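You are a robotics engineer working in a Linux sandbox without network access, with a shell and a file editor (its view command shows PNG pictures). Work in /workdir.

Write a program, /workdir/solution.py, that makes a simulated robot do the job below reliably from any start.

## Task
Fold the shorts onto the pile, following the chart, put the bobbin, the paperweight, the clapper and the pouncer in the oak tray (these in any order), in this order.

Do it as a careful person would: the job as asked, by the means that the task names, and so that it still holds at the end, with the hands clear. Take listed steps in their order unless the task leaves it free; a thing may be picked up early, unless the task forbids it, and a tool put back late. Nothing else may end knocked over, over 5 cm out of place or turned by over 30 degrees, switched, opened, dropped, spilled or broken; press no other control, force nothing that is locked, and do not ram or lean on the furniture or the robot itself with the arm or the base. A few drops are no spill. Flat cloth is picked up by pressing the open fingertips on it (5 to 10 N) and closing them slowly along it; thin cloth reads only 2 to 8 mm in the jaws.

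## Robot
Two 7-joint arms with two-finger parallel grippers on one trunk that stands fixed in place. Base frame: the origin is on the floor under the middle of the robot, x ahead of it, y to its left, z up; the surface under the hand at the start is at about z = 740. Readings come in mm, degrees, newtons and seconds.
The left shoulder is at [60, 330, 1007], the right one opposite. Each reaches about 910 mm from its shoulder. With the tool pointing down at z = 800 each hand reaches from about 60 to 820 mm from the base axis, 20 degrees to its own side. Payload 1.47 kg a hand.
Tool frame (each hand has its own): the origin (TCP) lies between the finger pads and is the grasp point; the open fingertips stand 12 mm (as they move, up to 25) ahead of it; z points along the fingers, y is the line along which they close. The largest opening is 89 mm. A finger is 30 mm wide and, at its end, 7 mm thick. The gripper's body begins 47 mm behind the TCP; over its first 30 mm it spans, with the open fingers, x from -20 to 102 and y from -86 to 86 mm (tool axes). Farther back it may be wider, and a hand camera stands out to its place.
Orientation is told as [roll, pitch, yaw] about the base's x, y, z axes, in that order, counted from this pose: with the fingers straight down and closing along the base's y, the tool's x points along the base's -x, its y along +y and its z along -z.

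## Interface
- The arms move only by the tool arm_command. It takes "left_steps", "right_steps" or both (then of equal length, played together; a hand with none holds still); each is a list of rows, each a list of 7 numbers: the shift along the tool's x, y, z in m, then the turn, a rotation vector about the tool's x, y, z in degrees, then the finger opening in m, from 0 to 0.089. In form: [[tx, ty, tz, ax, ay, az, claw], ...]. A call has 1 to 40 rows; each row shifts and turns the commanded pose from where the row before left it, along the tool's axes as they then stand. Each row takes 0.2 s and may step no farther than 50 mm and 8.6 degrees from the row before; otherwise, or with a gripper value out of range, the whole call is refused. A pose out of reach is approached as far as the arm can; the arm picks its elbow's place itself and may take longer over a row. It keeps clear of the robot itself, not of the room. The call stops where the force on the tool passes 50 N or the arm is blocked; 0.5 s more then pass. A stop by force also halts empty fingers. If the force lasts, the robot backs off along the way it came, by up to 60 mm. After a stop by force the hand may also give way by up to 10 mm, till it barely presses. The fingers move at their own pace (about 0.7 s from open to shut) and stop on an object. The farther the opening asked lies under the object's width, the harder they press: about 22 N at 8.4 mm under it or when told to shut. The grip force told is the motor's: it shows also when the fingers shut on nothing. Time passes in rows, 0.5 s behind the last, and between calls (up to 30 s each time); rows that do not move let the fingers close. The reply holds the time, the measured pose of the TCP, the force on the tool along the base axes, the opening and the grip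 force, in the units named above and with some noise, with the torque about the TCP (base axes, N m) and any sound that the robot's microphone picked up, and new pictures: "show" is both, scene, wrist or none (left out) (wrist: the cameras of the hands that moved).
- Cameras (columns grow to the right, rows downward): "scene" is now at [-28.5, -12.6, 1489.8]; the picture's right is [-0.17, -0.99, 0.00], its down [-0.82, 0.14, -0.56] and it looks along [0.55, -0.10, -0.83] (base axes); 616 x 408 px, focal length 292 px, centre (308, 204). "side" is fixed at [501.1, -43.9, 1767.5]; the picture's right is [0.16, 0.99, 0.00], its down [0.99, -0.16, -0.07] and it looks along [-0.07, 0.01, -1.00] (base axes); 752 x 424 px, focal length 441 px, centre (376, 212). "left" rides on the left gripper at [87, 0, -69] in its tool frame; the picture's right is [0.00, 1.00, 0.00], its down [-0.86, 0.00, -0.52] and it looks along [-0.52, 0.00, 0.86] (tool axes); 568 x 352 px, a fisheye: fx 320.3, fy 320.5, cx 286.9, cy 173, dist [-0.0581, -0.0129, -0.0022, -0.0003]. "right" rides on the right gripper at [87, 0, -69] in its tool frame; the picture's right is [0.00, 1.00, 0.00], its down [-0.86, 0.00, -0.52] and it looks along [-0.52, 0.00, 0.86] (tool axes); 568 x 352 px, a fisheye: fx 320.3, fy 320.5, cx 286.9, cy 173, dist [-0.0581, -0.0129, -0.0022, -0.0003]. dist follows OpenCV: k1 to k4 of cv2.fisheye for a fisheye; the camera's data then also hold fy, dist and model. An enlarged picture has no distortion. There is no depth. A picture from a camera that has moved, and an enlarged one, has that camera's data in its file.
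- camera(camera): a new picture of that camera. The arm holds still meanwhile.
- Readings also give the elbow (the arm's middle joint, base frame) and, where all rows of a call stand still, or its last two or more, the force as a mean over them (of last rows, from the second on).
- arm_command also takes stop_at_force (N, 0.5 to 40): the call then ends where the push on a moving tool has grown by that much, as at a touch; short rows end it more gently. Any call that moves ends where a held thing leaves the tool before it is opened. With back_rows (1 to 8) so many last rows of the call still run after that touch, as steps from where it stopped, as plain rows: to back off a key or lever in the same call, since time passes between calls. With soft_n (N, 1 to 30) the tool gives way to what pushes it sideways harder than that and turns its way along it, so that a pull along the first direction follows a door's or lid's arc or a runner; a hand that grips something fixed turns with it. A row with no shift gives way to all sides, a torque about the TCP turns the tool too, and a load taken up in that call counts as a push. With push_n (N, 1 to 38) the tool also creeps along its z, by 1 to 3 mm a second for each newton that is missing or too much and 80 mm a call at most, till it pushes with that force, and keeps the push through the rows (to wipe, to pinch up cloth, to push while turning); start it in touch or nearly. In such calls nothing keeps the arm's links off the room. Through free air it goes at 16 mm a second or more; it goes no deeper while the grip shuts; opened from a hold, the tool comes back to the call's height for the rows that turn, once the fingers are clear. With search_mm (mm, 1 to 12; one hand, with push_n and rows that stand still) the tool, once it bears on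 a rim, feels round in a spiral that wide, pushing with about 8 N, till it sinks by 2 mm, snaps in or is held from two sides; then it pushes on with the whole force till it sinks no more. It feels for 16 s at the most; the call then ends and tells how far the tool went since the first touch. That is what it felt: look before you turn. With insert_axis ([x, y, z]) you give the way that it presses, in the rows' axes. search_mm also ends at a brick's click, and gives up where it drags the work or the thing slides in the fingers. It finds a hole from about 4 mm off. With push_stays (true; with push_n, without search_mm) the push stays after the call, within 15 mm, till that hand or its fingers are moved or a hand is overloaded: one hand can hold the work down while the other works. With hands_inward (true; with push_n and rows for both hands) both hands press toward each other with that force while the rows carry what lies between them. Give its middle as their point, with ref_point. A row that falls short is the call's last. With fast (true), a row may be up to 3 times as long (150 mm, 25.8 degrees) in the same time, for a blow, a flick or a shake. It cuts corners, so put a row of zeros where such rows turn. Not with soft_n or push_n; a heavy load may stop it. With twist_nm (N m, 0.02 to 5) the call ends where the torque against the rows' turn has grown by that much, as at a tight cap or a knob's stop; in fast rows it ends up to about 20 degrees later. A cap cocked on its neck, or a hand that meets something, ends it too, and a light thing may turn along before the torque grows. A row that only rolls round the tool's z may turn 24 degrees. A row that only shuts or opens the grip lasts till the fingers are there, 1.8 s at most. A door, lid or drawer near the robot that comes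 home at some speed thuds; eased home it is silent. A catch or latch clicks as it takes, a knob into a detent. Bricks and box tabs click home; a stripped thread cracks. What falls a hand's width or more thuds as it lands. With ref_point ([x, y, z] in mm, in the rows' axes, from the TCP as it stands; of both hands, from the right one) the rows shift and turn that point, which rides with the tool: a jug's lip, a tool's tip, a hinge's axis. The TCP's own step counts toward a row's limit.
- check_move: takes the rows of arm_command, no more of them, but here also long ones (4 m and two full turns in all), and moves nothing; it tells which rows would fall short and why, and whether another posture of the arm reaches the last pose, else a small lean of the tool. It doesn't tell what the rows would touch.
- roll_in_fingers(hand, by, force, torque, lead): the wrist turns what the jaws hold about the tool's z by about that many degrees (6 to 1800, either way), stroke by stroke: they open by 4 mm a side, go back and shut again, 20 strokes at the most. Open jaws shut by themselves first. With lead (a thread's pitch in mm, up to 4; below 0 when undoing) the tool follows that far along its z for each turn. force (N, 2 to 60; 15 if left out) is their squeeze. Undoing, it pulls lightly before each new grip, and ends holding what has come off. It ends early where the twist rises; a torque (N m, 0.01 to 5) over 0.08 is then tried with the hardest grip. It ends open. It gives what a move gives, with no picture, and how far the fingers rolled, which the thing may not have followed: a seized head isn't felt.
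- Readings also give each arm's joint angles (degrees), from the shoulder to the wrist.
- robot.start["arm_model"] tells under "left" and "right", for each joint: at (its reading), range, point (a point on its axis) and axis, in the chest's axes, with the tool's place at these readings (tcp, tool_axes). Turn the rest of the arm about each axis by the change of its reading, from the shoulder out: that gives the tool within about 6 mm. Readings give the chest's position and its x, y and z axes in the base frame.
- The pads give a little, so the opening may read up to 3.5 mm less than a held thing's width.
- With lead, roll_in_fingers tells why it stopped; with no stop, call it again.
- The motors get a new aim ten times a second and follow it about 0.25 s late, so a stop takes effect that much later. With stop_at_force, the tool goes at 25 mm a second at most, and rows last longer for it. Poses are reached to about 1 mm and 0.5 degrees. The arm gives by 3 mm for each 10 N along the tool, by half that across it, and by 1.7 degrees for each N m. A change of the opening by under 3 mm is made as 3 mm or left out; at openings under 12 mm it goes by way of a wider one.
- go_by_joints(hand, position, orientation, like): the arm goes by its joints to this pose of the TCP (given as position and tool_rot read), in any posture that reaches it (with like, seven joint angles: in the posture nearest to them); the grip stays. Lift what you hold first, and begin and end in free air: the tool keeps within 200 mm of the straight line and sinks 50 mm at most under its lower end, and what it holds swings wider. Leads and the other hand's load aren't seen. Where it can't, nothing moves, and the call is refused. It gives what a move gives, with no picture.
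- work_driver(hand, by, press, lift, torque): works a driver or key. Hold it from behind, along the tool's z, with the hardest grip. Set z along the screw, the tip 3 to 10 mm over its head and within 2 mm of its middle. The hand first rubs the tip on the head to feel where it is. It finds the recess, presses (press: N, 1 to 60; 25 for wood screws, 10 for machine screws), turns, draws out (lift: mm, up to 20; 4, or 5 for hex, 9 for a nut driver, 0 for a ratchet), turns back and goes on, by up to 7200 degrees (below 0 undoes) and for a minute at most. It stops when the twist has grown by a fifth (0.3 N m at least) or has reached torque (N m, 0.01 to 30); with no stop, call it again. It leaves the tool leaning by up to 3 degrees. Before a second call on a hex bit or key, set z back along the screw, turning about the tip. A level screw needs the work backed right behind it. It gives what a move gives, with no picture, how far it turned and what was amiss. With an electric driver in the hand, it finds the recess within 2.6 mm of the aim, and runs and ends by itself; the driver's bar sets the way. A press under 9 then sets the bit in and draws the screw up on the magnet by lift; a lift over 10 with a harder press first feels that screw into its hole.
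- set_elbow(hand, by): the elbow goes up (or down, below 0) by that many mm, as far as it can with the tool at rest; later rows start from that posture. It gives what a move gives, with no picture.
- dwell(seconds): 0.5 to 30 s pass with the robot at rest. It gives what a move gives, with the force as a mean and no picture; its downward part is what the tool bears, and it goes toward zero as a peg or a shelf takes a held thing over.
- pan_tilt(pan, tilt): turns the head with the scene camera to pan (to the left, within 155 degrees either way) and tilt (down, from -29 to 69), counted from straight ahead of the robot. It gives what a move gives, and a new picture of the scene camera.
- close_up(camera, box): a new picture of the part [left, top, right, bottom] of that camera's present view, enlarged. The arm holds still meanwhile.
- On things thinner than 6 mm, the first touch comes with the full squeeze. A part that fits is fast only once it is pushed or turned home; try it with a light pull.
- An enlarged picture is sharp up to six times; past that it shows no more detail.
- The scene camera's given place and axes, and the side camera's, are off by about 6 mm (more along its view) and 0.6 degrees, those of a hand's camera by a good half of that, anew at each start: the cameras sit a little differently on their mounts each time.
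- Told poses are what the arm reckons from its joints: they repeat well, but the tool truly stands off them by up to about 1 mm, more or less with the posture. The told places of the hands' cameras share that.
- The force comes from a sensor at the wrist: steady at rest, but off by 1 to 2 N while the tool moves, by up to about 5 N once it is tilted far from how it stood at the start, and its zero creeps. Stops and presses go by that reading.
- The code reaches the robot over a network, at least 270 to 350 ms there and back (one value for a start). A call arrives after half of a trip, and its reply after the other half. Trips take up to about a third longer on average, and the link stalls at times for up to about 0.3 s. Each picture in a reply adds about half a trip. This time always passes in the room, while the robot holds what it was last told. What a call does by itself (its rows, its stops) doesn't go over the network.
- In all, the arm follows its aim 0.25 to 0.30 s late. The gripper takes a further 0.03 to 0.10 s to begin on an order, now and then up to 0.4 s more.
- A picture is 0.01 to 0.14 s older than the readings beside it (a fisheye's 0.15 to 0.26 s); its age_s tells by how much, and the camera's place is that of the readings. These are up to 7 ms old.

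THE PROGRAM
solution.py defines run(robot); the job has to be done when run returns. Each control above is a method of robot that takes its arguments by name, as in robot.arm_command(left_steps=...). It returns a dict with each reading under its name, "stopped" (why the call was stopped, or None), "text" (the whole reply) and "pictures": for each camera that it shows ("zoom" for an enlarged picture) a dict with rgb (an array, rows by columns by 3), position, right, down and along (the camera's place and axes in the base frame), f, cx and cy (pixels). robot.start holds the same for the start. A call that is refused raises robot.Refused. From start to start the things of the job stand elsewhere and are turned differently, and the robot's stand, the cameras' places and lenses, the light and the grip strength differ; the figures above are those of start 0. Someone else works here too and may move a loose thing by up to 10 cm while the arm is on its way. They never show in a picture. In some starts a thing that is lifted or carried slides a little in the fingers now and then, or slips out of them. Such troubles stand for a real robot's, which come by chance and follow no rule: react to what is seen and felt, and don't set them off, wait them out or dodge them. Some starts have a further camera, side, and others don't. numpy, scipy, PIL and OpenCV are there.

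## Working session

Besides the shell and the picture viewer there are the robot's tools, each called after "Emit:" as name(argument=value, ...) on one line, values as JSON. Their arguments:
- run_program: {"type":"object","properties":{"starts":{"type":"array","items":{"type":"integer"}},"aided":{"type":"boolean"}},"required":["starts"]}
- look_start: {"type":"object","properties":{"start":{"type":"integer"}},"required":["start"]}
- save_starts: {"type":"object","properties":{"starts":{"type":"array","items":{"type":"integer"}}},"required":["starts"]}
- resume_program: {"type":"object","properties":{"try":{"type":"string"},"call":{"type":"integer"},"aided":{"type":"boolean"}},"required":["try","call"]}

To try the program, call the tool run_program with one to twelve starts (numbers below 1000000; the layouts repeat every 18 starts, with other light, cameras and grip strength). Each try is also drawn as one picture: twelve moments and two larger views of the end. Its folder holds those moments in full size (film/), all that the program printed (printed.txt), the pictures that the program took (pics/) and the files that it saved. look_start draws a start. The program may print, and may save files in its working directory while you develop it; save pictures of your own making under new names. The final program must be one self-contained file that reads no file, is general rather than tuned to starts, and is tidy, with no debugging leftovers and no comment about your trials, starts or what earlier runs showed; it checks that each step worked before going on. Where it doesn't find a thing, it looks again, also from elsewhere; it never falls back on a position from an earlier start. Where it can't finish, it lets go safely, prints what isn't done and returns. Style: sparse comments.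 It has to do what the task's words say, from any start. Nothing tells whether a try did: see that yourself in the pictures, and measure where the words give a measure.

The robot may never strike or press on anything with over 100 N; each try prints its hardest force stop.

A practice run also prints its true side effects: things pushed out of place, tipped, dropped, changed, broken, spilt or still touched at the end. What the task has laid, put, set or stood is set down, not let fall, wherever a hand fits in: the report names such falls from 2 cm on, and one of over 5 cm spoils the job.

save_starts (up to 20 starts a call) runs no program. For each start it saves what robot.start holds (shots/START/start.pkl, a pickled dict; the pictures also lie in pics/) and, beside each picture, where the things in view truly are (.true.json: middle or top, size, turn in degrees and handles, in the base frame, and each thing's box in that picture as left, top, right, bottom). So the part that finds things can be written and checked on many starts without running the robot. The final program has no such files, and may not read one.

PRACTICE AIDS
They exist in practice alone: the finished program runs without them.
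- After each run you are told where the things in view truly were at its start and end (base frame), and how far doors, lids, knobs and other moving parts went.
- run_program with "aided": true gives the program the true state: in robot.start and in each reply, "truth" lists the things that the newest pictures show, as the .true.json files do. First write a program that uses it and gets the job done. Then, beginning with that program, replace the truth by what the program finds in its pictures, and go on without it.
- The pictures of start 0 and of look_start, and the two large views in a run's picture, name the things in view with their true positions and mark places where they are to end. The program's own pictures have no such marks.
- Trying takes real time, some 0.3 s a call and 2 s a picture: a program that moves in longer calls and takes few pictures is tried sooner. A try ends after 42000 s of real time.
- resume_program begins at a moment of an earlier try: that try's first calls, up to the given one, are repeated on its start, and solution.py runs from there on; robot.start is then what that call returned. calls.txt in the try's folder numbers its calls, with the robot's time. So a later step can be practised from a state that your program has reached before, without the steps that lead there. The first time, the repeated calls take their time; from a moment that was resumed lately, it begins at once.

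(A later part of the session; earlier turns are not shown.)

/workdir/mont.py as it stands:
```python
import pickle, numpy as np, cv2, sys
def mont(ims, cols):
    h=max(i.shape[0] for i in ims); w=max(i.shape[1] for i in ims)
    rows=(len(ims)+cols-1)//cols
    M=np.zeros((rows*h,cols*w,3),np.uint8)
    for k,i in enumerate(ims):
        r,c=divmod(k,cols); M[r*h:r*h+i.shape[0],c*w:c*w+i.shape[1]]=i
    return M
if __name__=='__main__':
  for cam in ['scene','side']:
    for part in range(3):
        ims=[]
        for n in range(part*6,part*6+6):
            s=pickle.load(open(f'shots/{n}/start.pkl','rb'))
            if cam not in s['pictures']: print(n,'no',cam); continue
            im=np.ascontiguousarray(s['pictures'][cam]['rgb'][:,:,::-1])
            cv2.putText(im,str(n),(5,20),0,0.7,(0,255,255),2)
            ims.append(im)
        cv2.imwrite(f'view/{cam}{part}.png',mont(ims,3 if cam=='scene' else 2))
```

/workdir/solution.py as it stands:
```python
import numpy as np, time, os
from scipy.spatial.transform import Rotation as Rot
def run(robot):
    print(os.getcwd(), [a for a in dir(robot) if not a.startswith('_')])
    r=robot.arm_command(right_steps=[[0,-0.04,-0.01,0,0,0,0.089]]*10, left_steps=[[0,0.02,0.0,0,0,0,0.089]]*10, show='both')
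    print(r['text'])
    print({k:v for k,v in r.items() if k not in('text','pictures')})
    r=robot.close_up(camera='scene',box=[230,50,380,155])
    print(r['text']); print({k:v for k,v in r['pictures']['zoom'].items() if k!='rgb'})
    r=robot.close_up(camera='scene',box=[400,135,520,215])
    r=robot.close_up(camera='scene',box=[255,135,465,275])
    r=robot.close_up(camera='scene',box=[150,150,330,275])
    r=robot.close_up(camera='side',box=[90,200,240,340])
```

```bash
cd /workdir; ls -R runs; cut -c1-700 runs/002_start0/printed.txt; cat runs/002_start0/calls.txt | cut -c1-300
```

```text
runs:
002_start0

runs/002_start0:
calls.txt
film
film.png
pics
printed.txt
solution.py

runs/002_start0/film:
00_0s.png
01_0s.png
02_0s.png
03_3s.png
04_3s.png
05_3s.png
06_3s.png
07_3s.png
08_3s.png
09_6s.png
10_6s.png
11_6s.png

runs/002_start0/pics:
000_left.json
000_left.png
000_right.json
000_right.png
000_scene.json
000_scene.png
000_side.json
000_side.png
001_left.json
001_left.png
001_right.json
001_right.png
001_scene.json
001_scene.png
002_zoom.json
002_zoom.png
003_zoom.json
003_zoom.png
004_zoom.json
004_zoom.png
005_zoom.json
005_zoom.png
006_zoom.json
006_zoom.png
/workdir/runs/002_start0 ['Refused', 'start']
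clock: 3.0
left_position: [403.5, 406.4, 1045.2]
left_tool_rot: [0.3, 0.0, -0.2]
left_contact_force: [-0.1, 0.1, -0.1]
left_torque: [-0.01, -0.01, -0.01]
left_grip_width: 88.8
left_gripper_force: 0.0
left_joint angles: [34.2, -32.4, -36.1, 127.3, -19.0, 80.3, -174.3]
left_elbow: [-23.0, 424.0, 1277.0]
right_position: [602.6, -584.3, 1074.4]
right_tool_rot: [0.1, -0.1, -0.1]
right_contact_force: [0.0, 0.0, -0.1]
right_torque: [0.0, -0.01, -0.01]
right_grip_width: 88.8
right_gripper_force: 0.1
right_joint angles: [-58.0, 72.0, 120.8, 57.5, -90.0, 125.1, -175.3]
right_elbow: [240.8, -535.0, 1122.9]
right hand out of reach, approached as far as the arm can: row 9 (row 9: joint 7 at its end (1 is at the shoulder); short by 19.0 mm and 0.0 degrees)
left joints allow a turn about the tool's z of: [60.0, -360.0]
right joints allow a turn about the tool's z of: [350.0, 0.0]
chest position: [-0.0, -0.1, 1007.1]
chest axes: [[1.0, -0.0001, 0.0], [0.0001, 1.0, 0.0], [0.0, 0.0, 1.0]]
head pan, tilt: [-9.8, 55.8]
{'stopped': None, 'clock': 3.0, 'left_position': [403.5, 406.4, 1045.2], 'left_tool_rot': [0.3, 0.0, -0.2], 'left_contact_force': [-0.1, 0.1, -0.1], 'left_torque': [-0.01, -0.01, -0.01], 'left_grip_width': 88.8, 'left_gripper_force': 0.0, 'left_joint angles': [34.2, -32.4, -36.1, 127.3, -19.0, 80.3, -174.3], 'left_elbow': [-23.0, 424.0, 1277.0], 'right_position': [602.6, -584.3, 1074.4], 'right_tool_rot': [0.1, -0.1, -0.1], 'right_contact_force': [0.0, 0.0, -0.1], 'right_torque': [0.0, -0.01, -0.01], 'right_grip_width': 88.8, 'right_gripper_force': 0.1, 'right_joint angles': [-58.0, 72.0, 120.8, 57.5, -90.0, 125.1, -175.3], 'right_elbow': [240.8, -535.0, 1122.9], 'right hand out of reach, ap
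3.89 times; it has an f, cx and cy of its own
{'position': array([ -28.5,  -12.6, 1489.8]), 'right': array([-0.1694, -0.9855,  0.    ]), 'down': array([-0.8152,  0.1401, -0.562 ]), 'along': array([ 0.5538, -0.0952, -0.8272]), 'f': 1134.2, 'cx': 319.7, 'cy': 598.4, 'age_s': 0.033}
1 3.0 s arm_command
2 3.8 s close_up
3 4.3 s close_up
4 4.8 s close_up
5 5.3 s close_up
6 5.8 s close_up
```

View /workdir/runs/002_start0/pics/002_zoom.png

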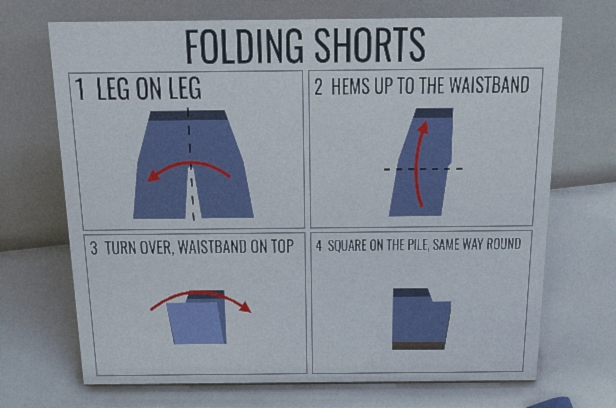

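View /workdir/runs/002_start0/pics/001_right.png

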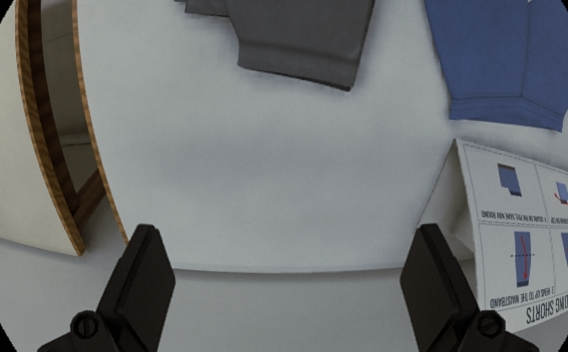

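View /workdir/runs/002_start0/pics/004_zoom.png

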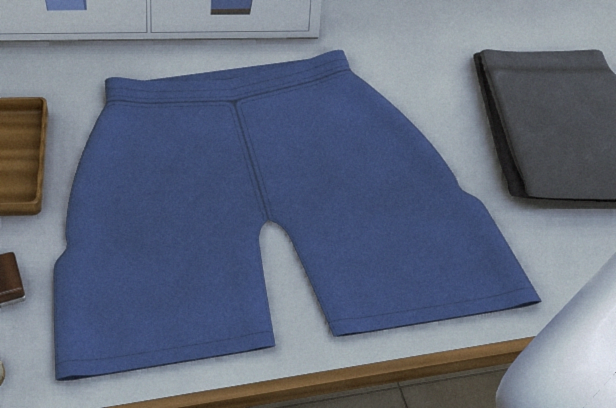

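View /workdir/runs/002_start0/pics/005_zoom.png

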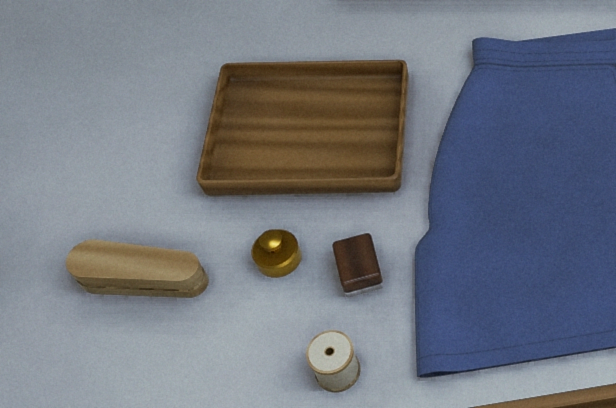

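View /workdir/runs/002_start0/film.png

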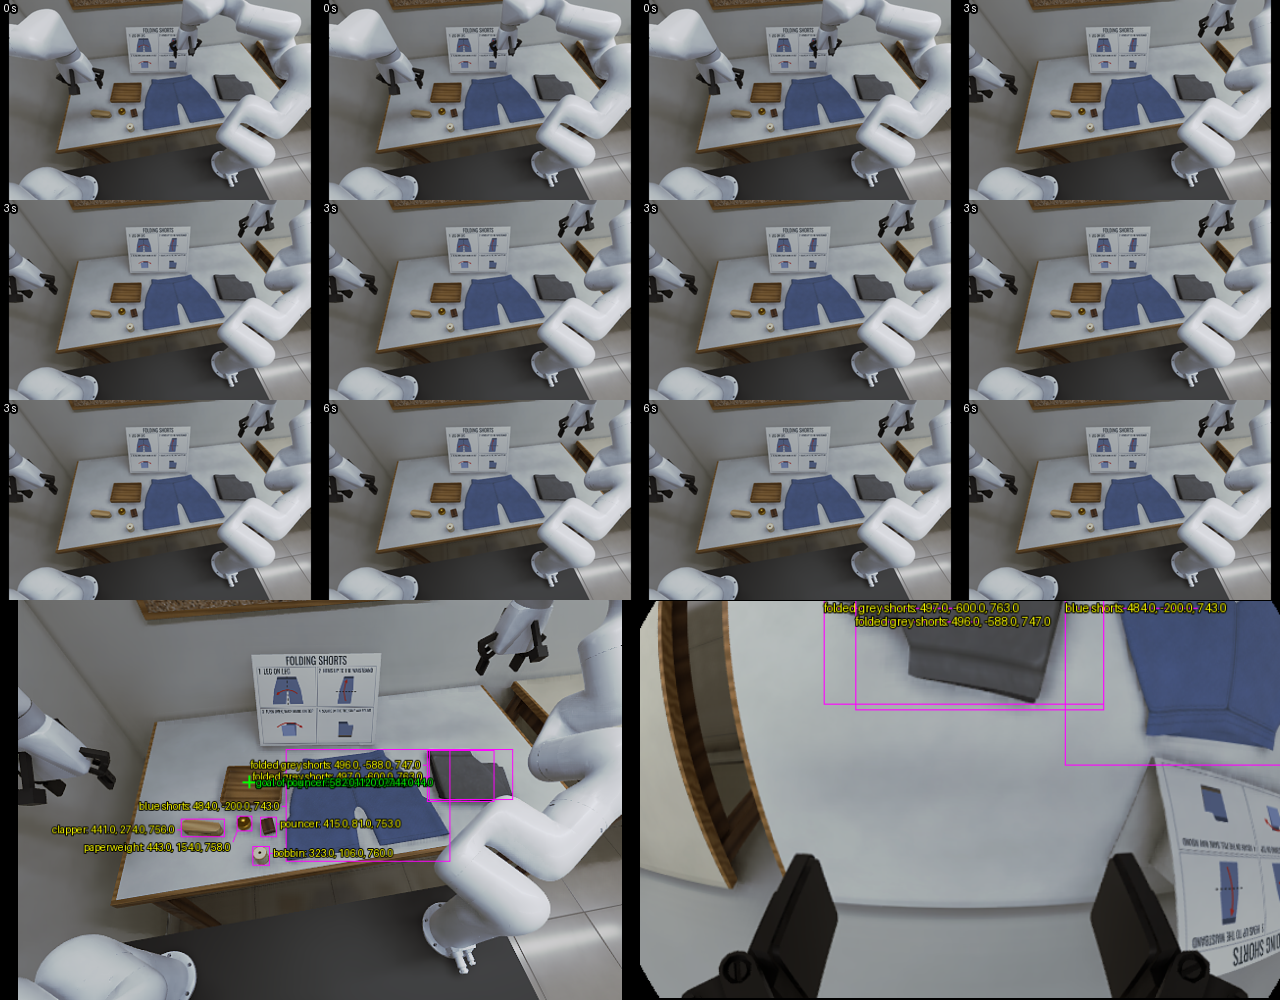

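```bash
cd /workdir; cat > kin.py <<'E'
import numpy as np, pickle
from scipy.spatial.transform import Rotation as Rot
R0=np.diag([-1.,1.,-1.])
def rot(rpy): return Rot.from_euler('xyz',rpy,degrees=True).as_matrix()@R0
class Kin:
    def __init__(s,start,hand):
        m=start['arm_model'][hand]
        C=np.array(start['chest axes']).T; c=np.array(start['chest position'])
        s.at=np.array(m['at']); s.range=np.array(m['range'])
        s.pt=np.array(m['point'])@C.T+c; s.ax=np.array(m['axis'])@C.T
        s.ax/=np.linalg.norm(s.ax,axis=1)[:,None]
        s.tcp=C@np.array(m['tcp'])+c; s.R=C@np.array(m['tool_axes']).T
    def fk(s,q):
        R=np.eye(3); t=np.zeros(3); P=[];A=[]
        Rs=Rot.from_rotvec(s.ax*np.radians(np.array(q)-s.at)[:,None]).as_matrix()
        for i in range(7):
            P.append(R@s.pt[i]+t); A.append(R@s.ax[i])
            t=t+R@(s.pt[i]-Rs[i]@s.pt[i]); R=R@Rs[i]
        return R@s.tcp+t,R@s.R,np.array(P),np.array(A)
    def ik(s,p,R,q0,pull=None,n=80):
        q=np.array(q0,float)
        for k in range(n):
            t,Rt,P,A=s.fk(q)
            e=np.r_[p-t,200*Rot.from_matrix(R@Rt.T).as_rotvec()]
            if np.linalg.norm(e)<0.3 and (pull is None or k>25): break
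            J=np.vstack([np.cross(A,t-P).T,200*A.T])
            Ji=J.T@np.linalg.inv(J@J.T+100*np.eye(6))
            d=Ji@e
            if pull is not None and k<25: d+=(np.eye(7)-Ji@J)@np.radians(pull-q)*0.3
            d*=min(1,0.3/max(abs(d).max(),1e-9))
            q=np.clip(q+np.degrees(d),s.range[:,0]+1,s.range[:,1]-1)
        t,Rt,P,A=s.fk(q)
        e=np.r_[p-t,200*Rot.from_matrix(R@Rt.T).as_rotvec()]
        return q,np.linalg.norm(e)
E
python3 -c "
from kin import *
np.set_printoptions(precision=1,suppress=True,linewidth=150)
for n in range(18):
    s=pickle.load(open(f'shots/{n}/start.pkl','rb'))
    print(n,s['left_joint angles'],s['right_joint angles'])
for h in ['left','right']:
    k=Kin(s,h); t,R,P,A=k.fk(np.zeros(7)); print(t,R,P,A,sep='\n')
k=Kin(s,'left')
# reach map, tool down
for tilt in [0,20,35,50]:
  for ang in [0,-45,-70]:
    best=0
    q=np.array([-ang,0,0,90,0,90,0.])
    for r in range(500,950,10):
        p=np.array([60+r*np.cos(np.radians(ang)),330+r*np.sin(np.radians(ang)),765])
        R=Rot.from_euler('z',ang,degrees=True).as_matrix()@Rot.from_euler('y',-tilt,degrees=True).as_matrix()@R0
        if r==500:
            for j7 in (-170,0,170):
                q2,e=k.ik(p,R,[-ang,0,0,90,0,90,j7])
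                if e<1: q=q2
        q2,e=k.ik(p,R,q)
        if e<1: q=q2;best=r
    print(tilt,ang,best,q)
"

```

```text
0 [36.8, -24.6, -16.2, 127.0, -7.2, 76.9, -156.6] [-49.9, 46.2, 85.8, 91.6, -46.2, 85.9, -141.6]
1 [122.2, -32.9, -98.3, 102.4, -33.8, 74.9, -148.0] [82.8, -23.3, -50.7, 122.4, -18.6, 73.7, -140.1]
2 [38.2, -18.7, -15.6, 128.0, -5.3, 70.2, -154.9] [82.1, -26.0, -49.9, 122.5, -20.2, 75.8, -139.6]
3 [68.9, -18.6, -43.5, 115.9, -13.0, 78.1, -150.3] [79.9, -31.8, -48.1, 124.9, -23.6, 78.6, -138.6]
4 [59.6, -23.1, -35.7, 115.6, -13.5, 83.5, -152.4] [83.4, -27.5, -49.4, 119.2, -20.9, 80.3, -138.9]
5 [80.8, -45.9, -46.5, 127.6, -31.5, 88.0, -134.3] [26.4, -1.6, 5.5, 114.0, 0.2, 67.6, -148.1]
6 [-39.7, -22.8, 20.1, 126.7, 7.9, 75.0, 156.9] [29.3, 8.4, 10.8, 97.6, -1.6, 74.2, -139.5]
7 [52.2, -26.5, -27.2, 120.1, -11.9, 84.0, -151.3] [83.2, -20.0, -50.5, 119.3, -16.0, 74.4, -141.1]
8 [85.6, -32.3, -62.5, 121.7, -29.2, 76.4, -145.3] [83.2, -20.1, -51.4, 122.1, -16.5, 71.4, -141.1]
9 [66.0, -27.8, -37.2, 121.4, -16.5, 81.6, -145.4] [79.8, -32.6, -46.0, 120.1, -23.0, 84.4, -138.9]
10 [39.4, -15.6, -14.2, 117.6, -3.9, 77.5, -153.4] [82.6, -23.7, -49.5, 119.1, -18.3, 77.5, -140.2]
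11 [36.0, -26.7, -16.6, 127.4, -7.5, 78.5, -157.4] [80.6, -30.2, -48.9, 124.9, -22.9, 77.0, -138.8]
12 [66.3, -47.5, -51.3, 127.9, -35.1, 87.0, -151.8] [36.9, -12.2, 1.5, 112.6, 0.3, 79.6, -141.6]
13 [-67.4, -15.6, 47.3, 126.1, 12.6, 65.2, 153.4] [37.9, -10.9, 1.4, 113.6, 0.2, 77.3, -140.8]
14 [38.6, -17.1, -15.1, 126.7, -4.6, 69.9, -154.2] [82.0, -30.4, -48.7, 121.5, -22.6, 80.4, -138.3]
15 [31.6, -5.3, -19.2, 116.3, -1.9, 68.7, -166.8] [80.3, -31.8, -46.2, 119.1, -22.5, 84.6, -139.0]
16 [38.9, -14.3, -14.2, 126.0, -3.8, 67.9, -153.4] [83.6, -26.2, -48.8, 115.7, -19.6, 82.5, -139.4]
17 [38.7, -18.4, -14.9, 120.5, -4.8, 77.4, -154.4] [61.2, -23.3, -22.5, 119.8, -8.8, 81.9, -138.5]
[ -41.2  330.1 1889.2]
[[-1.  0. -0.]
 [-0. -1.  0.]
 [-0.  0.  1.]]
[[  59.8  330.1 1007. ]
 [  59.8  330.1 1007. ]
 [  59.8  330.1 1300. ]
 [ 112.3  330.2 1300. ]
 [  34.8  330.1 1642.4]
 [  34.8  330.1 1642.4]
 [ -41.2  330.1 1739.4]]
[[ 0.  0. -1.]
 [-0.  1.  0.]
 [ 0.  0. -1.]
 [-0.  1. -0.]
 [-0.  0. -1.]
 [-0.  1. -0.]
 [ 0. -0. -1.]]
[ -40.9 -330.1 1889.3]
[[-1.  0.  0.]
 [-0. -1. -0.]
 [ 0. -0.  1.]]
[[  60.  -329.9 1007. ]
 [  60.  -329.9 1007. ]
 [  60.  -329.9 1300.1]
 [ 112.5 -329.8 1300. ]
 [  35.1 -329.9 1642.5]
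 [  35.1 -329.9 1642.5]
 [ -40.9 -330.  1739.5]]
[[ 0.  0.  1.]
 [-0.  1.  0.]
 [ 0.  0.  1.]
 [-0.  1.  0.]
 [ 0. -0.  1.]
 [-0.  1.  0.]
 [ 0. -0.  1.]]
0 0 720 [  6.8  73.5 -20.9  35.9  21.   72.9 174. ]
0 -45 720 [ 51.7  73.5 -20.9  35.9  20.9  72.9 174. ]
0 -70 720 [ 76.7  73.4 -20.8  36.   20.9  72.8 174. ]
20 0 800 [  5.5  77.8 -17.6  33.9  20.5  49.9 174. ]
20 -45 800 [ 50.5  77.8 -17.5  33.9  20.4  49.9 174. ]
20 -70 800 [ 75.5  77.8 -17.4  34.   20.3  49.9 174. ]
35 0 840 [  4.   78.7  -9.9  39.3  14.8  27.7 174. ]
35 -45 840 [ 48.9  78.7  -9.9  39.2  14.7  27.7 174. ]
35 -70 840 [ 73.9  78.7  -9.8  39.3  14.7  27.7 174. ]
50 0 870 [  2.4  90.1  -7.4  27.5  13.4  12.8 174. ]
50 -45 870 [ 47.4  90.1  -7.4  27.4  13.4  12.8 174. ]
50 -70 870 [ 72.3  90.   -7.2  27.7  13.3  12.7 174. ]
```

```bash
cd /workdir; cat > lib.py <<'E'
import time
import numpy as np
import cv2
from scipy.spatial.transform import Rotation as Rot
np.set_printoptions(precision=1,suppress=True,linewidth=170)
R0=np.diag([-1.,1.,-1.])
TABLE=740.
def rot(rpy): return Rot.from_euler('xyz',rpy,degrees=True).as_matrix()@R0
def rpy(R): return Rot.from_matrix(R@R0).as_euler('xyz',degrees=True)
def about(axis,deg):
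    axis=np.array(axis,float); return Rot.from_rotvec(axis/np.linalg.norm(axis)*np.radians(deg)).as_matrix()
def down(yaw): return rot([0,0,yaw])
def V(*a): return np.array(a,float)
class Bot:
    def __init__(s,robot):
        s.robot=robot; s.r=robot.start; s.t0=time.time()
        s.claw={h:(s.r[h+'_grip_width'] if s.r[h+'_gripper_force']<5 else 0) for h in('left','right')}
    def pose(s,h): return np.array(s.r[h+'_position']),rot(s.r[h+'_tool_rot'])
    def log(s,h,tag=''):
        r=s.r
        print(f"{tag} t={r['clock']} rt={time.time()-s.t0:.0f} {h} p={r[h+'_position']} rot={r[h+'_tool_rot']} F={r[h+'_contact_force']} w={r[h+'_grip_width']} gf={r[h+'_gripper_force']} q={[int(a) for a in r[h+'_joint angles']]}",r['stopped'] or '',[f'{k}: {v}' for k,v in r.items() if 'reach' in k or 'sound' in k or 'heard' in k] or '',flush=True)
    def rows(s,h,poses):
        p,R=s.pose(h); out=[]
        for q,Q,c in poses:
            out.append([*(R.T@(q-p)/1000),*Rot.from_matrix(R.T@Q).as_rotvec(degrees=True),min(c,89)/1000]); p,R=q,Q
        s.claw[h]=poses[-1][2]
        return [[float(a) for a in r] for r in out]
    def dense(s,ways,step=45,turn=8):
        out={h:[] for h in ways}; cur={h:(*s.pose(h),s.claw[h]) for h in ways}
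        for k in range(len(next(iter(ways.values())))):
            n=1; seg={}
            for h in ways:
                p,R,c=cur[h]; w=ways[h][k]
                q=np.array(w[0],float) if w[0] is not None else p
                Q=w[1] if len(w)>1 and w[1] is not None else R
                d=w[2] if len(w)>2 and w[2] is not None else c
                rv=Rot.from_matrix(R.T@Q).as_rotvec()
                n=max(n,int(np.ceil(np.linalg.norm(q-p)/step)),int(np.ceil(np.degrees(np.linalg.norm(rv))/turn)))
                seg[h]=(p,R,c,q,rv,d); cur[h]=(q,Q,d)
            for h,(p,R,c,q,rv,d) in seg.items():
                for i in range(1,n+1):
                    out[h].append((p+(q-p)*i/n,R@Rot.from_rotvec(rv*i/n).as_matrix(),c+(d-c)*i/n))
        return out
    def move2(s,ways,step=45,turn=8,tag='',**kw):
        D=s.dense(ways,step,turn); n=len(next(iter(D.values())))
        for a in range(0,n,40):
            s.r=s.robot.arm_command(**{h+'_steps':s.rows(h,D[h][a:a+40]) for h in D},**kw)
            for h in D: s.log(h,tag)
            if s.r['stopped']: break
        return s.r
    def move(s,h,*way,**kw): return s.move2({h:list(way)},**kw)
    def still(s,h,claws,tag='',**kw):
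        s.r=s.robot.arm_command(**{h+'_steps':[[0,0,0,0,0,0,float(c)/1000] for c in claws]},**kw); s.claw[h]=claws[-1]; s.log(h,tag); return s.r
    def joints(s,h,p,R,like=None):
        kw={} if like is None else {'like':[float(a) for a in like]}
        s.r=s.robot.go_by_joints(hand=h,position=[float(a) for a in p],orientation=[float(a) for a in rpy(R)],**kw); s.log(h,'joints')
    def snap(s,cam,name,box=None):
        r=s.robot.camera(camera=cam) if box is None else s.robot.close_up(camera=cam,box=[int(a) for a in box])
        p=r['pictures'][cam if box is None else 'zoom']
        cv2.imwrite(name+'.png',p['rgb'][:,:,::-1])
        for t in r.get('truth',[]):
            if t['name']=='blue shorts': print('   truth',name,t['centre'],t['own_corners'],t['neck'],t['top_z'],t['lies_open'])
        return p
    def zoom(s,cam,name,centre,half):
        c=s.robot.start['pictures'][cam] if cam in s.robot.start.get('pictures',{}) else s.cams[cam]
        d=np.array(centre)-c['position']; z=d@c['along']
        u=c['cx']+c['f']*(d@c['right'])/z; v=c['cy']+c['f']*(d@c['down'])/z
        H,W=c['rgb'].shape[:2]; hv=half*c['f']/z; hu=hv*W/H
        u=np.clip(u,hu,W-hu); v=np.clip(v,hv,H-hv)
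        return s.snap(cam,name,[u-hu,v-hv,u+hu,v+hv])
def truth(r,name): return [t for t in r.get('truth',[]) if t['name']==name]
E
cat > e1.py <<'E'
def run(robot):
    b=Bot(robot)
    b.joints('right',V(500,-600,1050),down(180),like=[-30,0,0,110,0,70,0])
    b.snap('right','a_pile')
    b.move('right',(V(380,-600,1050),down(180)@about([0,1,0],0)))
    b.snap('right','a_pile2')
    b.move('right',(V(380,-680,1050),down(180)@about([0,1,0],0)))
    b.zoom('scene','a_chart',V(827,-134,873),140)
    b.snap('scene','a_chart2',[305,62,365,102])
    b.snap('scene','a_chart3',[245,105,365,150])
    b.joints('right',V(470,-420,850),down(180))
    b.move('right',(V(470,-412,790),down(180),60))
    b.snap('right','b_pre')
    b.move('right',(V(470,-412,740),),stop_at_force=4,step=5,tag='touch')
    b.still('right',[60]*4,push_n=7,tag='press')
    b.snap('right','b_press')
    b.still('right',list(np.linspace(56,0,15))+[0]*3,push_n=7,tag='close')
    b.snap('right','b_closed')
    p,R=b.pose('right')
    b.move('right',(p+V(0,20,80),),step=15,tag='lift')
    b.snap('right','b_lift'); b.zoom('scene','b_lift_s',V(484,-200,743),260)
    c=V(p[0],-200,p[2]); r=abs(p[1]+200)-10
    b.move('right',*[(c+V(0,-r*np.cos(a),r*np.sin(a)*0.9),) for a in np.radians(np.arange(30,91,10))],step=20,tag='arc')
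    b.zoom('scene','b_mid_s',V(484,-200,743),260)
    b.move('right',*[(c+V(0,-r*np.cos(a),r*np.sin(a)*0.8+10),) for a in np.radians(np.arange(100,181,10))],step=20,tag='arc')
    b.zoom('scene','b_end_s',V(484,-200,743),260)
    b.still('right',[10,20,30,40,40])
    p,R=b.pose('right')
    b.move('right',(p+V(0,0,100),),(V(450,-500,1000),))
    b.zoom('scene','b_done_s',V(484,-200,743),260)
    b.zoom('side','b_done_t',V(484,-200,743),260)
E
cat lib.py e1.py > solution.py
```

```text
(no output)
```

Emit:
run_program(starts=[0], aided=true)

```text
start 0: the program ran to its end; ended at 57 s after 27 calls; force stops 0; side effects: none; picture: runs/003_start0/film.png
truly, at the start (base frame, mm): blue shorts middle [484.0, -200.0, 743.0], its own corners (two of the hem, then the upper outer ends) [[303.0, 40.0, 748.0], [303.0, -440.0, 748.0], [667.0, -348.0, 748.0], [666.0, -55.0, 752.0]], the middle of its top edge [667.0, -200.0, 742.0], 100% lying open; bobbin middle [323.0, 106.0, 760.0], turned 94.0 degrees; hem tray top [582.0, 120.0, 744.0], turned -99.0 degrees; paperweight middle [443.0, 154.0, 758.0], turned 97.0 degrees; clapper middle [441.0, 274.0, 756.0], turned -105.0 degrees; pouncer middle [415.0, 81.0, 753.0], turned -82.0 degrees; folding chart middle [827.0, -134.0, 873.0], turned -99.0 degrees; oak tray middle [582.0, 120.0, 752.0], turned -99.0 degrees; folded grey shorts middle [497.0, -600.0, 763.0], turned -100.0 degrees; folded grey shorts middle [496.0, -588.0, 747.0], turned -102.0 degrees
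truly, at the end (base frame, mm): blue shorts middle [488.0, -106.0, 748.0], its own corners (two of the hem, then the upper outer ends) [[304.0, 17.0, 747.0], [500.0, -118.0, 761.0], [550.0, -139.0, 756.0], [662.0, -79.0, 753.0]], the middle of its top edge [661.0, -187.0, 767.0], 48% lying open; bobbin middle [323.0, 106.0, 760.0], turned 94.0 degrees; hem tray top [582.0, 120.0, 744.0], turned -99.0 degrees; paperweight middle [443.0, 154.0, 758.0], turned 97.0 degrees; clapper middle [441.0, 274.0, 756.0], turned -105.0 degrees; pouncer middle [415.0, 81.0, 753.0], turned -82.0 degrees; folded grey shorts middle [497.0, -600.0, 763.0], turned -100.0 degrees; folded grey shorts middle [496.0, -588.0, 747.0], turned -102.0 degrees; oak tray middle [582.0, 120.0, 752.0], turned -99.0 degrees
 -14, 28, -1] stopped in row 8 (right hand): the force on the tool changed by as much as was asked; the commanded pose now lies on the row's line, as far along as the tool got 
press t=18.0 rt=48 right p=[470.5, -411.4, 761.7] rot=[-0.3, 0.0, -179.9] F=[0.1, 0.9, 6.7] w=61.2 gf=1.6 q=[-39, 15, 26, 139, -14, 27, -1]  
   truth b_press [485.0, -200.0, 743.0] [[303.0, 41.0, 746.0], [304.0, -441.0, 746.0], [667.0, -348.0, 747.0], [666.0, -55.0, 751.0]] [667.0, -200.0, 742.0] 758.0 1.0
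close t=30.6 rt=188 right p=[470.9, -412.2, 766.6] rot=[-0.3, 0.0, -179.7] F=[0.2, -0.3, 5.3] w=4.8 gf=4.3 q=[-39, 14, 27, 139, -13, 28, -2]  
   truth b_closed [484.0, -221.0, 743.0] [[304.0, 17.0, 748.0], [313.0, -459.0, 741.0], [666.0, -366.0, 743.0], [660.0, -75.0, 753.0]] [667.0, -217.0, 742.0] 759.0 0.99
lift t=33.1 rt=216 right p=[470.1, -391.5, 843.8] rot=[-0.4, -0.2, -179.6] F=[0.3, 0.2, -0.7] w=2.4 gf=22.0 q=[-40, 1, 31, 138, 0, 41, -8]  
   truth b_lift [485.0, -221.0, 751.0] [[304.0, 17.0, 747.0], [353.0, -460.0, 741.0], [659.0, -368.0, 759.0], [662.0, -79.0, 753.0]] [664.0, -221.0, 742.0] 833.0 0.94
   truth b_lift_s [485.0, -221.0, 751.0] [[304.0, 17.0, 747.0], [353.0, -460.0, 741.0], [659.0, -368.0, 759.0], [662.0, -79.0, 753.0]] [664.0, -221.0, 742.0] 833.0 0.94
arc t=37.8 rt=266 right p=[471.3, -199.8, 947.7] rot=[-0.3, -0.3, -179.6] F=[0.0, -0.3, -0.5] w=2.4 gf=22.1 q=[-27, -8, 43, 126, 6, 59, 11]  
   truth b_mid_s [489.0, -171.0, 780.0] [[304.0, 17.0, 747.0], [509.0, -255.0, 816.0], [560.0, -297.0, 806.0], [662.0, -79.0, 753.0]] [663.0, -220.0, 749.0] 936.0 0.62
arc t=42.8 rt=314 right p=[471.9, 2.3, 777.1] rot=[-0.2, 0.1, -179.7] F=[0.2, 0.0, 2.4] w=2.4 gf=21.9 q=[1, 34, 40, 113, -32, 43, 60]  
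   truth b_end_s [488.0, -106.0, 748.0] [[304.0, 17.0, 747.0], [500.0, -118.0, 762.0], [551.0, -137.0, 765.0], [662.0, -79.0, 753.0]] [661.0, -187.0, 767.0] 786.0 0.48
 t=51.5 rt=381 right p=[471.6, 2.6, 776.3] rot=[-0.1, 0.1, -179.7] F=[0.1, 0.0, 0.1] w=40.4 gf=0.1 q=[1, 34, 40, 113, -32, 43, 60]  
 t=56.2 rt=402 right p=[450.7, -499.6, 1000.1] rot=[-0.2, -0.2, -179.8] F=[-0.2, 0.3, 0.2] w=40.4 gf=0.1 q=[-44, -9, 19, 121, 3, 68, -26]  
   truth b_done_s [488.0, -106.0, 748.0] [[304.0, 17.0, 747.0], [500.0, -118.0, 761.0], [550.0, -139.0, 756.0], [662.0, -79.0, 753.0]] [661.0, -187.0, 767.0] 785.0 0.48
   truth b_done_t [488.0, -106.0, 748.0] [[304.0, 17.0, 747.0], [500.0, -118.0, 761.0], [550.0, -139.0, 756.0], [662.0, -79.0, 753.0]] [661.0, -187.0, 767.0] 785.0 0.48
```

```bash
cd /workdir; cat > sheet.py <<'E'
import sys,glob,cv2,os,numpy as np
from mont import mont
d=sorted(glob.glob('runs/*'))[-1] if sys.argv[1]=='last' else glob.glob('runs/'+sys.argv[1]+'*')[0]
pats=sys.argv[2].split(','); cols=int(sys.argv[3]) if len(sys.argv)>3 else 3; W=int(sys.argv[4]) if len(sys.argv)>4 else 560
fs=[]
for p in pats: fs+=sorted([f for f in glob.glob(f'{d}/{p}.png') if not f.endswith('film.png')],key=lambda f:(os.path.getmtime(f),f))
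ims=[]
for f in fs:
    im=cv2.imread(f); im=cv2.resize(im,(W,int(im.shape[0]*W/im.shape[1])),interpolation=cv2.INTER_AREA)
    cv2.putText(im,os.path.basename(f)[:-4],(5,16),0,0.55,(0,255,255),1); ims.append(im)
cv2.imwrite('view/s.png',mont(ims,min(cols,len(ims)))); print(d,len(fs))
E
cat $(ls -d runs/* | tail -1)/printed.txt; python3 sheet.py last 'b_*'
```

```text
joints t=3.2 rt=4 right p=[499.4, -600.6, 1050.5] rot=[0.0, 0.1, -180.0] F=[0.1, 0.1, 0.0] w=88.8 gf=0.0 q=[-57, 8, 28, 94, -3, 78, -28]  
   truth a_pile [484.0, -200.0, 743.0] [[303.0, 40.0, 748.0], [303.0, -440.0, 748.0], [667.0, -348.0, 748.0], [666.0, -55.0, 752.0]] [667.0, -200.0, 742.0] 759.0 1.0
 t=6.0 rt=9 right p=[380.8, -599.2, 1049.3] rot=[0.0, 0.1, -179.8] F=[-0.1, -0.3, -0.2] w=88.8 gf=0.1 q=[-62, -12, 20, 115, 4, 76, -44]  
   truth a_pile2 [484.0, -200.0, 743.0] [[303.0, 40.0, 748.0], [303.0, -440.0, 748.0], [667.0, -348.0, 748.0], [666.0, -55.0, 752.0]] [667.0, -200.0, 742.0] 759.0 1.0
 t=7.9 rt=13 right p=[380.0, -680.7, 1049.6] rot=[-0.1, 0.1, 179.8] F=[-0.1, -0.1, -0.4] w=88.8 gf=0.0 q=[-64, -1, 16, 104, 0, 76, -47]  
   truth a_chart [484.0, -200.0, 743.0] [[303.0, 40.0, 748.0], [303.0, -440.0, 748.0], [667.0, -348.0, 748.0], [666.0, -55.0, 752.0]] [667.0, -200.0, 742.0] 759.0 1.0
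   truth a_chart2 [484.0, -200.0, 743.0] [[303.0, 40.0, 748.0], [303.0, -440.0, 748.0], [667.0, -348.0, 748.0], [666.0, -55.0, 752.0]] [667.0, -200.0, 742.0] 759.0 1.0
   truth a_chart3 [484.0, -200.0, 743.0] [[303.0, 40.0, 748.0], [303.0, -440.0, 748.0], [667.0, -348.0, 748.0], [666.0, -55.0, 752.0]] [667.0, -200.0, 742.0] 759.0 1.0
joints t=12.0 rt=20 right p=[469.7, -420.8, 849.7] rot=[0.1, 0.1, 179.8] F=[0.0, -0.2, -0.1] w=88.8 gf=0.0 q=[-43, 0, 31, 137, 0, 41, -11]  
 t=13.3 rt=22 right p=[470.4, -411.8, 790.7] rot=[0.0, -0.2, -179.9] F=[0.1, -0.2, 0.2] w=60.0 gf=0.0 q=[-41, 10, 29, 139, -9, 32, -4]  
   truth b_pre [484.0, -200.0, 743.0] [[303.0, 40.0, 748.0], [303.0, -440.0, 748.0], [667.0, -348.0, 748.0], [666.0, -55.0, 752.0]] [667.0, -200.0, 742.0] 759.0 1.0
touch t=16.3 rt=34 right p=[470.5, -412.3, 763.1] rot=[-0.2, -0.1, -179.9] F=[-0.4, -0.6, 2.0] w=60.0 gf=0.1 q=[-39, 15, 26, 139, -14, 28, -1] stopped in row 8 (right hand): the force on the tool changed by as much as was asked; the commanded pose now lies on the row's line, as far along as the tool got 
press t=18.0 rt=48 right p=[470.5, -411.4, 761.7] rot=[-0.3, 0.0, -179.9] F=[0.1, 0.9, 6.7] w=61.2 gf=1.6 q=[-39, 15, 26, 139, -14, 27, -1]  
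   truth b_press [485.0, -200.0, 743.0] [[303.0, 41.0, 746.0], [304.0, -441.0, 746.0], [667.0, -348.0, 747.0], [666.0, -55.0, 751.0]] [667.0, -200.0, 742.0] 758.0 1.0
close t=30.6 rt=188 right p=[470.9, -412.2, 766.6] rot=[-0.3, 0.0, -179.7] F=[0.2, -0.3, 5.3] w=4.8 gf=4.3 q=[-39, 14, 27, 139, -13, 28, -2]  
   truth b_closed [484.0, -221.0, 743.0] [[304.0, 17.0, 748.0], [313.0, -459.0, 741.0], [666.0, -366.0, 743.0], [660.0, -75.0, 753.0]] [667.0, -217.0, 742.0] 759.0 0.99
lift t=33.1 rt=216 right p=[470.1, -391.5, 843.8] rot=[-0.4, -0.2, -179.6] F=[0.3, 0.2, -0.7] w=2.4 gf=22.0 q=[-40, 1, 31, 138, 0, 41, -8]  
   truth b_lift [485.0, -221.0, 751.0] [[304.0, 17.0, 747.0], [353.0, -460.0, 741.0], [659.0, -368.0, 759.0], [662.0, -79.0, 753.0]] [664.0, -221.0, 742.0] 833.0 0.94
   truth b_lift_s [485.0, -221.0, 751.0] [[304.0, 17.0, 747.0], [353.0, -460.0, 741.0], [659.0, -368.0, 759.0], [662.0, -79.0, 753.0]] [664.0, -221.0, 742.0] 833.0 0.94
arc t=37.8 rt=266 right p=[471.3, -199.8, 947.7] rot=[-0.3, -0.3, -179.6] F=[0.0, -0.3, -0.5] w=2.4 gf=22.1 q=[-27, -8, 43, 126, 6, 59, 11]  
   truth b_mid_s [489.0, -171.0, 780.0] [[304.0, 17.0, 747.0], [509.0, -255.0, 816.0], [560.0, -297.0, 806.0], [662.0, -79.0, 753.0]] [663.0, -220.0, 749.0] 936.0 0.62
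arc t=42.8 rt=314 right p=[471.9, 2.3, 777.1] rot=[-0.2, 0.1, -179.7] F=[0.2, 0.0, 2.4] w=2.4 gf=21.9 q=[1, 34, 40, 113, -32, 43, 60]  
   truth b_end_s [488.0, -106.0, 748.0] [[304.0, 17.0, 747.0], [500.0, -118.0, 762.0], [551.0, -137.0, 765.0], [662.0, -79.0, 753.0]] [661.0, -187.0, 767.0] 786.0 0.48
 t=51.5 rt=381 right p=[471.6, 2.6, 776.3] rot=[-0.1, 0.1, -179.7] F=[0.1, 0.0, 0.1] w=40.4 gf=0.1 q=[1, 34, 40, 113, -32, 43, 60]  
 t=56.2 rt=402 right p=[450.7, -499.6, 1000.1] rot=[-0.2, -0.2, -179.8] F=[-0.2, 0.3, 0.2] w=40.4 gf=0.1 q=[-44, -9, 19, 121, 3, 68, -26]  
   truth b_done_s [488.0, -106.0, 748.0] [[304.0, 17.0, 747.0], [500.0, -118.0, 761.0], [550.0, -139.0, 756.0], [662.0, -79.0, 753.0]] [661.0, -187.0, 767.0] 785.0 0.48
   truth b_done_t [488.0, -106.0, 748.0] [[304.0, 17.0, 747.0], [500.0, -118.0, 761.0], [550.0, -139.0, 756.0], [662.0, -79.0, 753.0]] [661.0, -187.0, 767.0] 785.0 0.48
runs/003_start0 9
```

View /workdir/view/s.png

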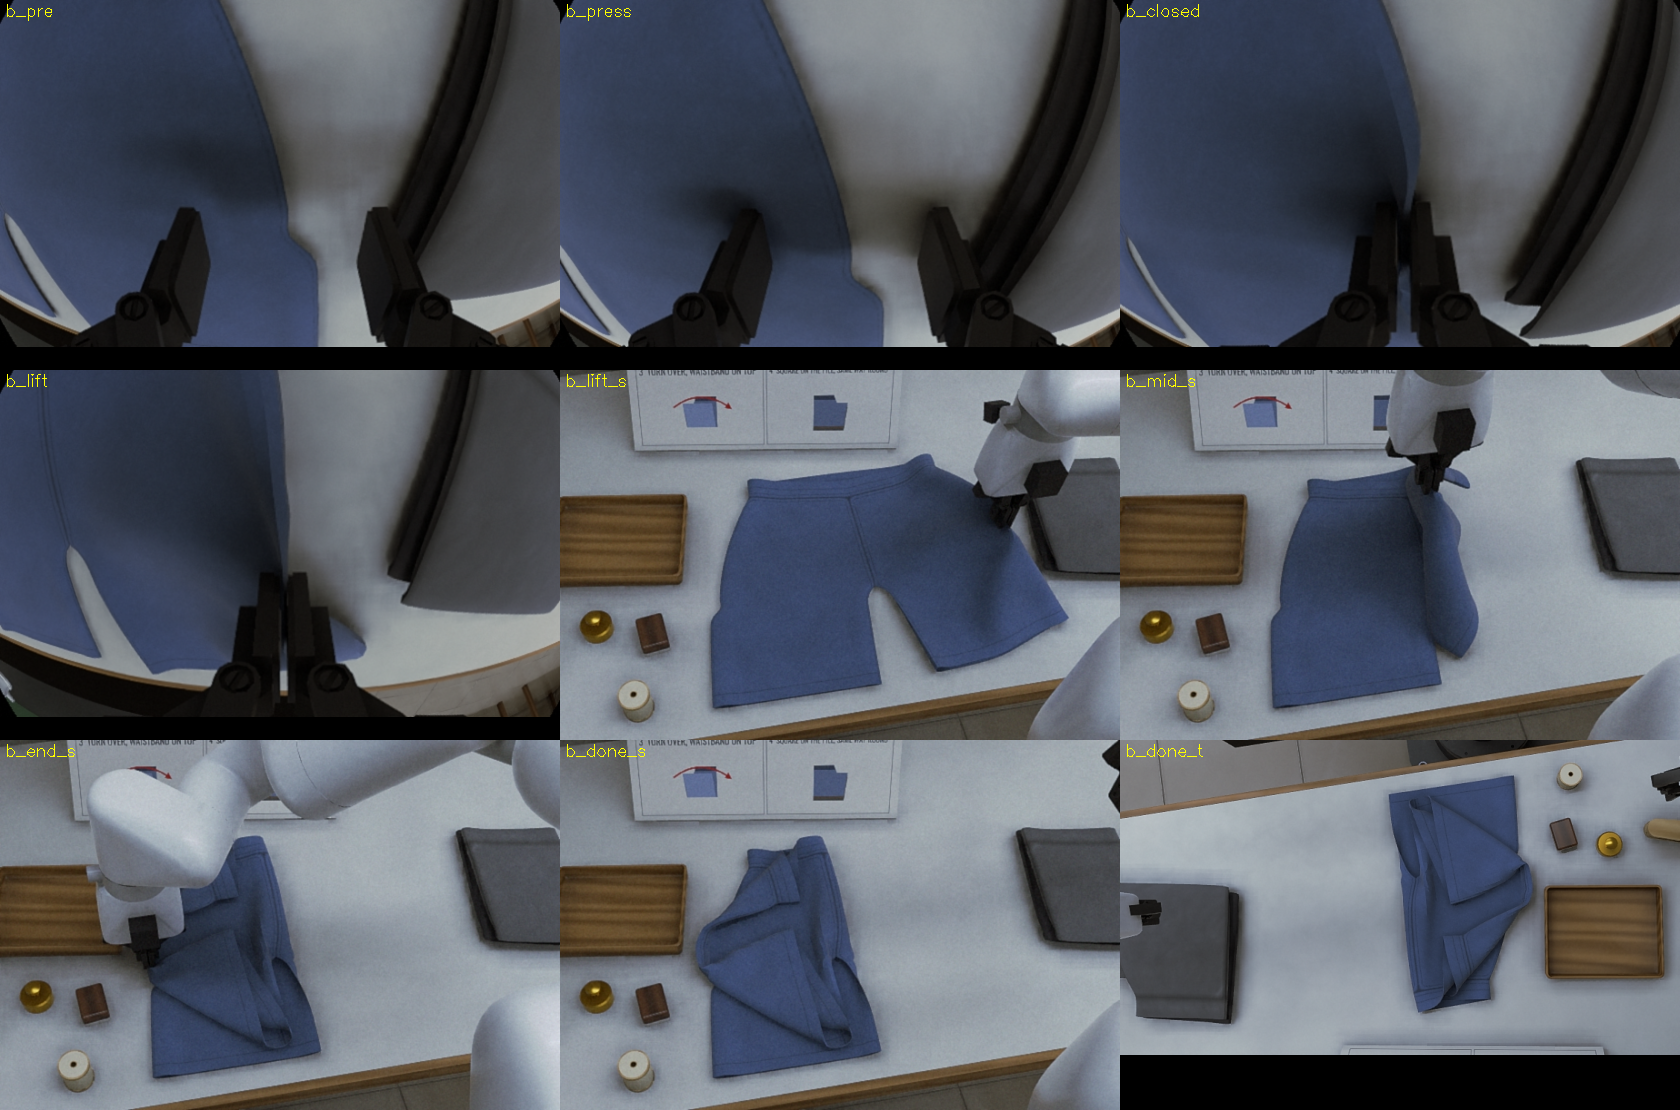

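```bash
cd /workdir; ls runs; cat runs/003_start0/calls.txt
```

```text
002_start0
003_start0
1 3.2 s go_by_joints
2 3.5 s camera
3 6.0 s arm_command
4 6.3 s camera
5 7.9 s arm_command
6 8.3 s close_up
7 8.8 s close_up
8 9.3 s close_up
9 12.0 s go_by_joints
10 13.3 s arm_command
11 13.6 s camera
12 16.3 s arm_command
13 18.0 s arm_command
14 18.3 s camera
15 30.6 s arm_command
16 30.9 s camera
17 33.1 s arm_command
18 33.5 s camera
19 34.0 s close_up
20 37.8 s arm_command
21 38.1 s close_up
22 42.8 s arm_command
23 43.2 s close_up
24 51.5 s arm_command
25 56.2 s arm_command
26 56.5 s close_up
27 57.0 s close_up
```

```bash
cd /workdir; python3 sheet.py 003 'a_pile,a_pile2,a_chart,a_chart3' 2 800; which gcc cc clang g++ tcc; python3 -c "import numba" ; python3 -c "import mujoco"; python3 -c "import matplotlib"
```

```text
runs/003_start0 4which: no gcc in (/usr/local/sbin:/usr/local/bin:/usr/sbin:/usr/bin:/sbin:/bin)
which: no cc in (/usr/local/sbin:/usr/local/bin:/usr/sbin:/usr/bin:/sbin:/bin)
which: no clang in (/usr/local/sbin:/usr/local/bin:/usr/sbin:/usr/bin:/sbin:/bin)
which: no g++ in (/usr/local/sbin:/usr/local/bin:/usr/sbin:/usr/bin:/sbin:/bin)
which: no tcc in (/usr/local/sbin:/usr/local/bin:/usr/sbin:/usr/bin:/sbin:/bin)
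Traceback (most recent call last):
  File "<string>", line 1, in <module>
    import numba
ModuleNotFoundError: No module named 'numba'
Traceback (most recent call last):
  File "<string>", line 1, in <module>
    import matplotlib
ModuleNotFoundError: No module named 'matplotlib'
```

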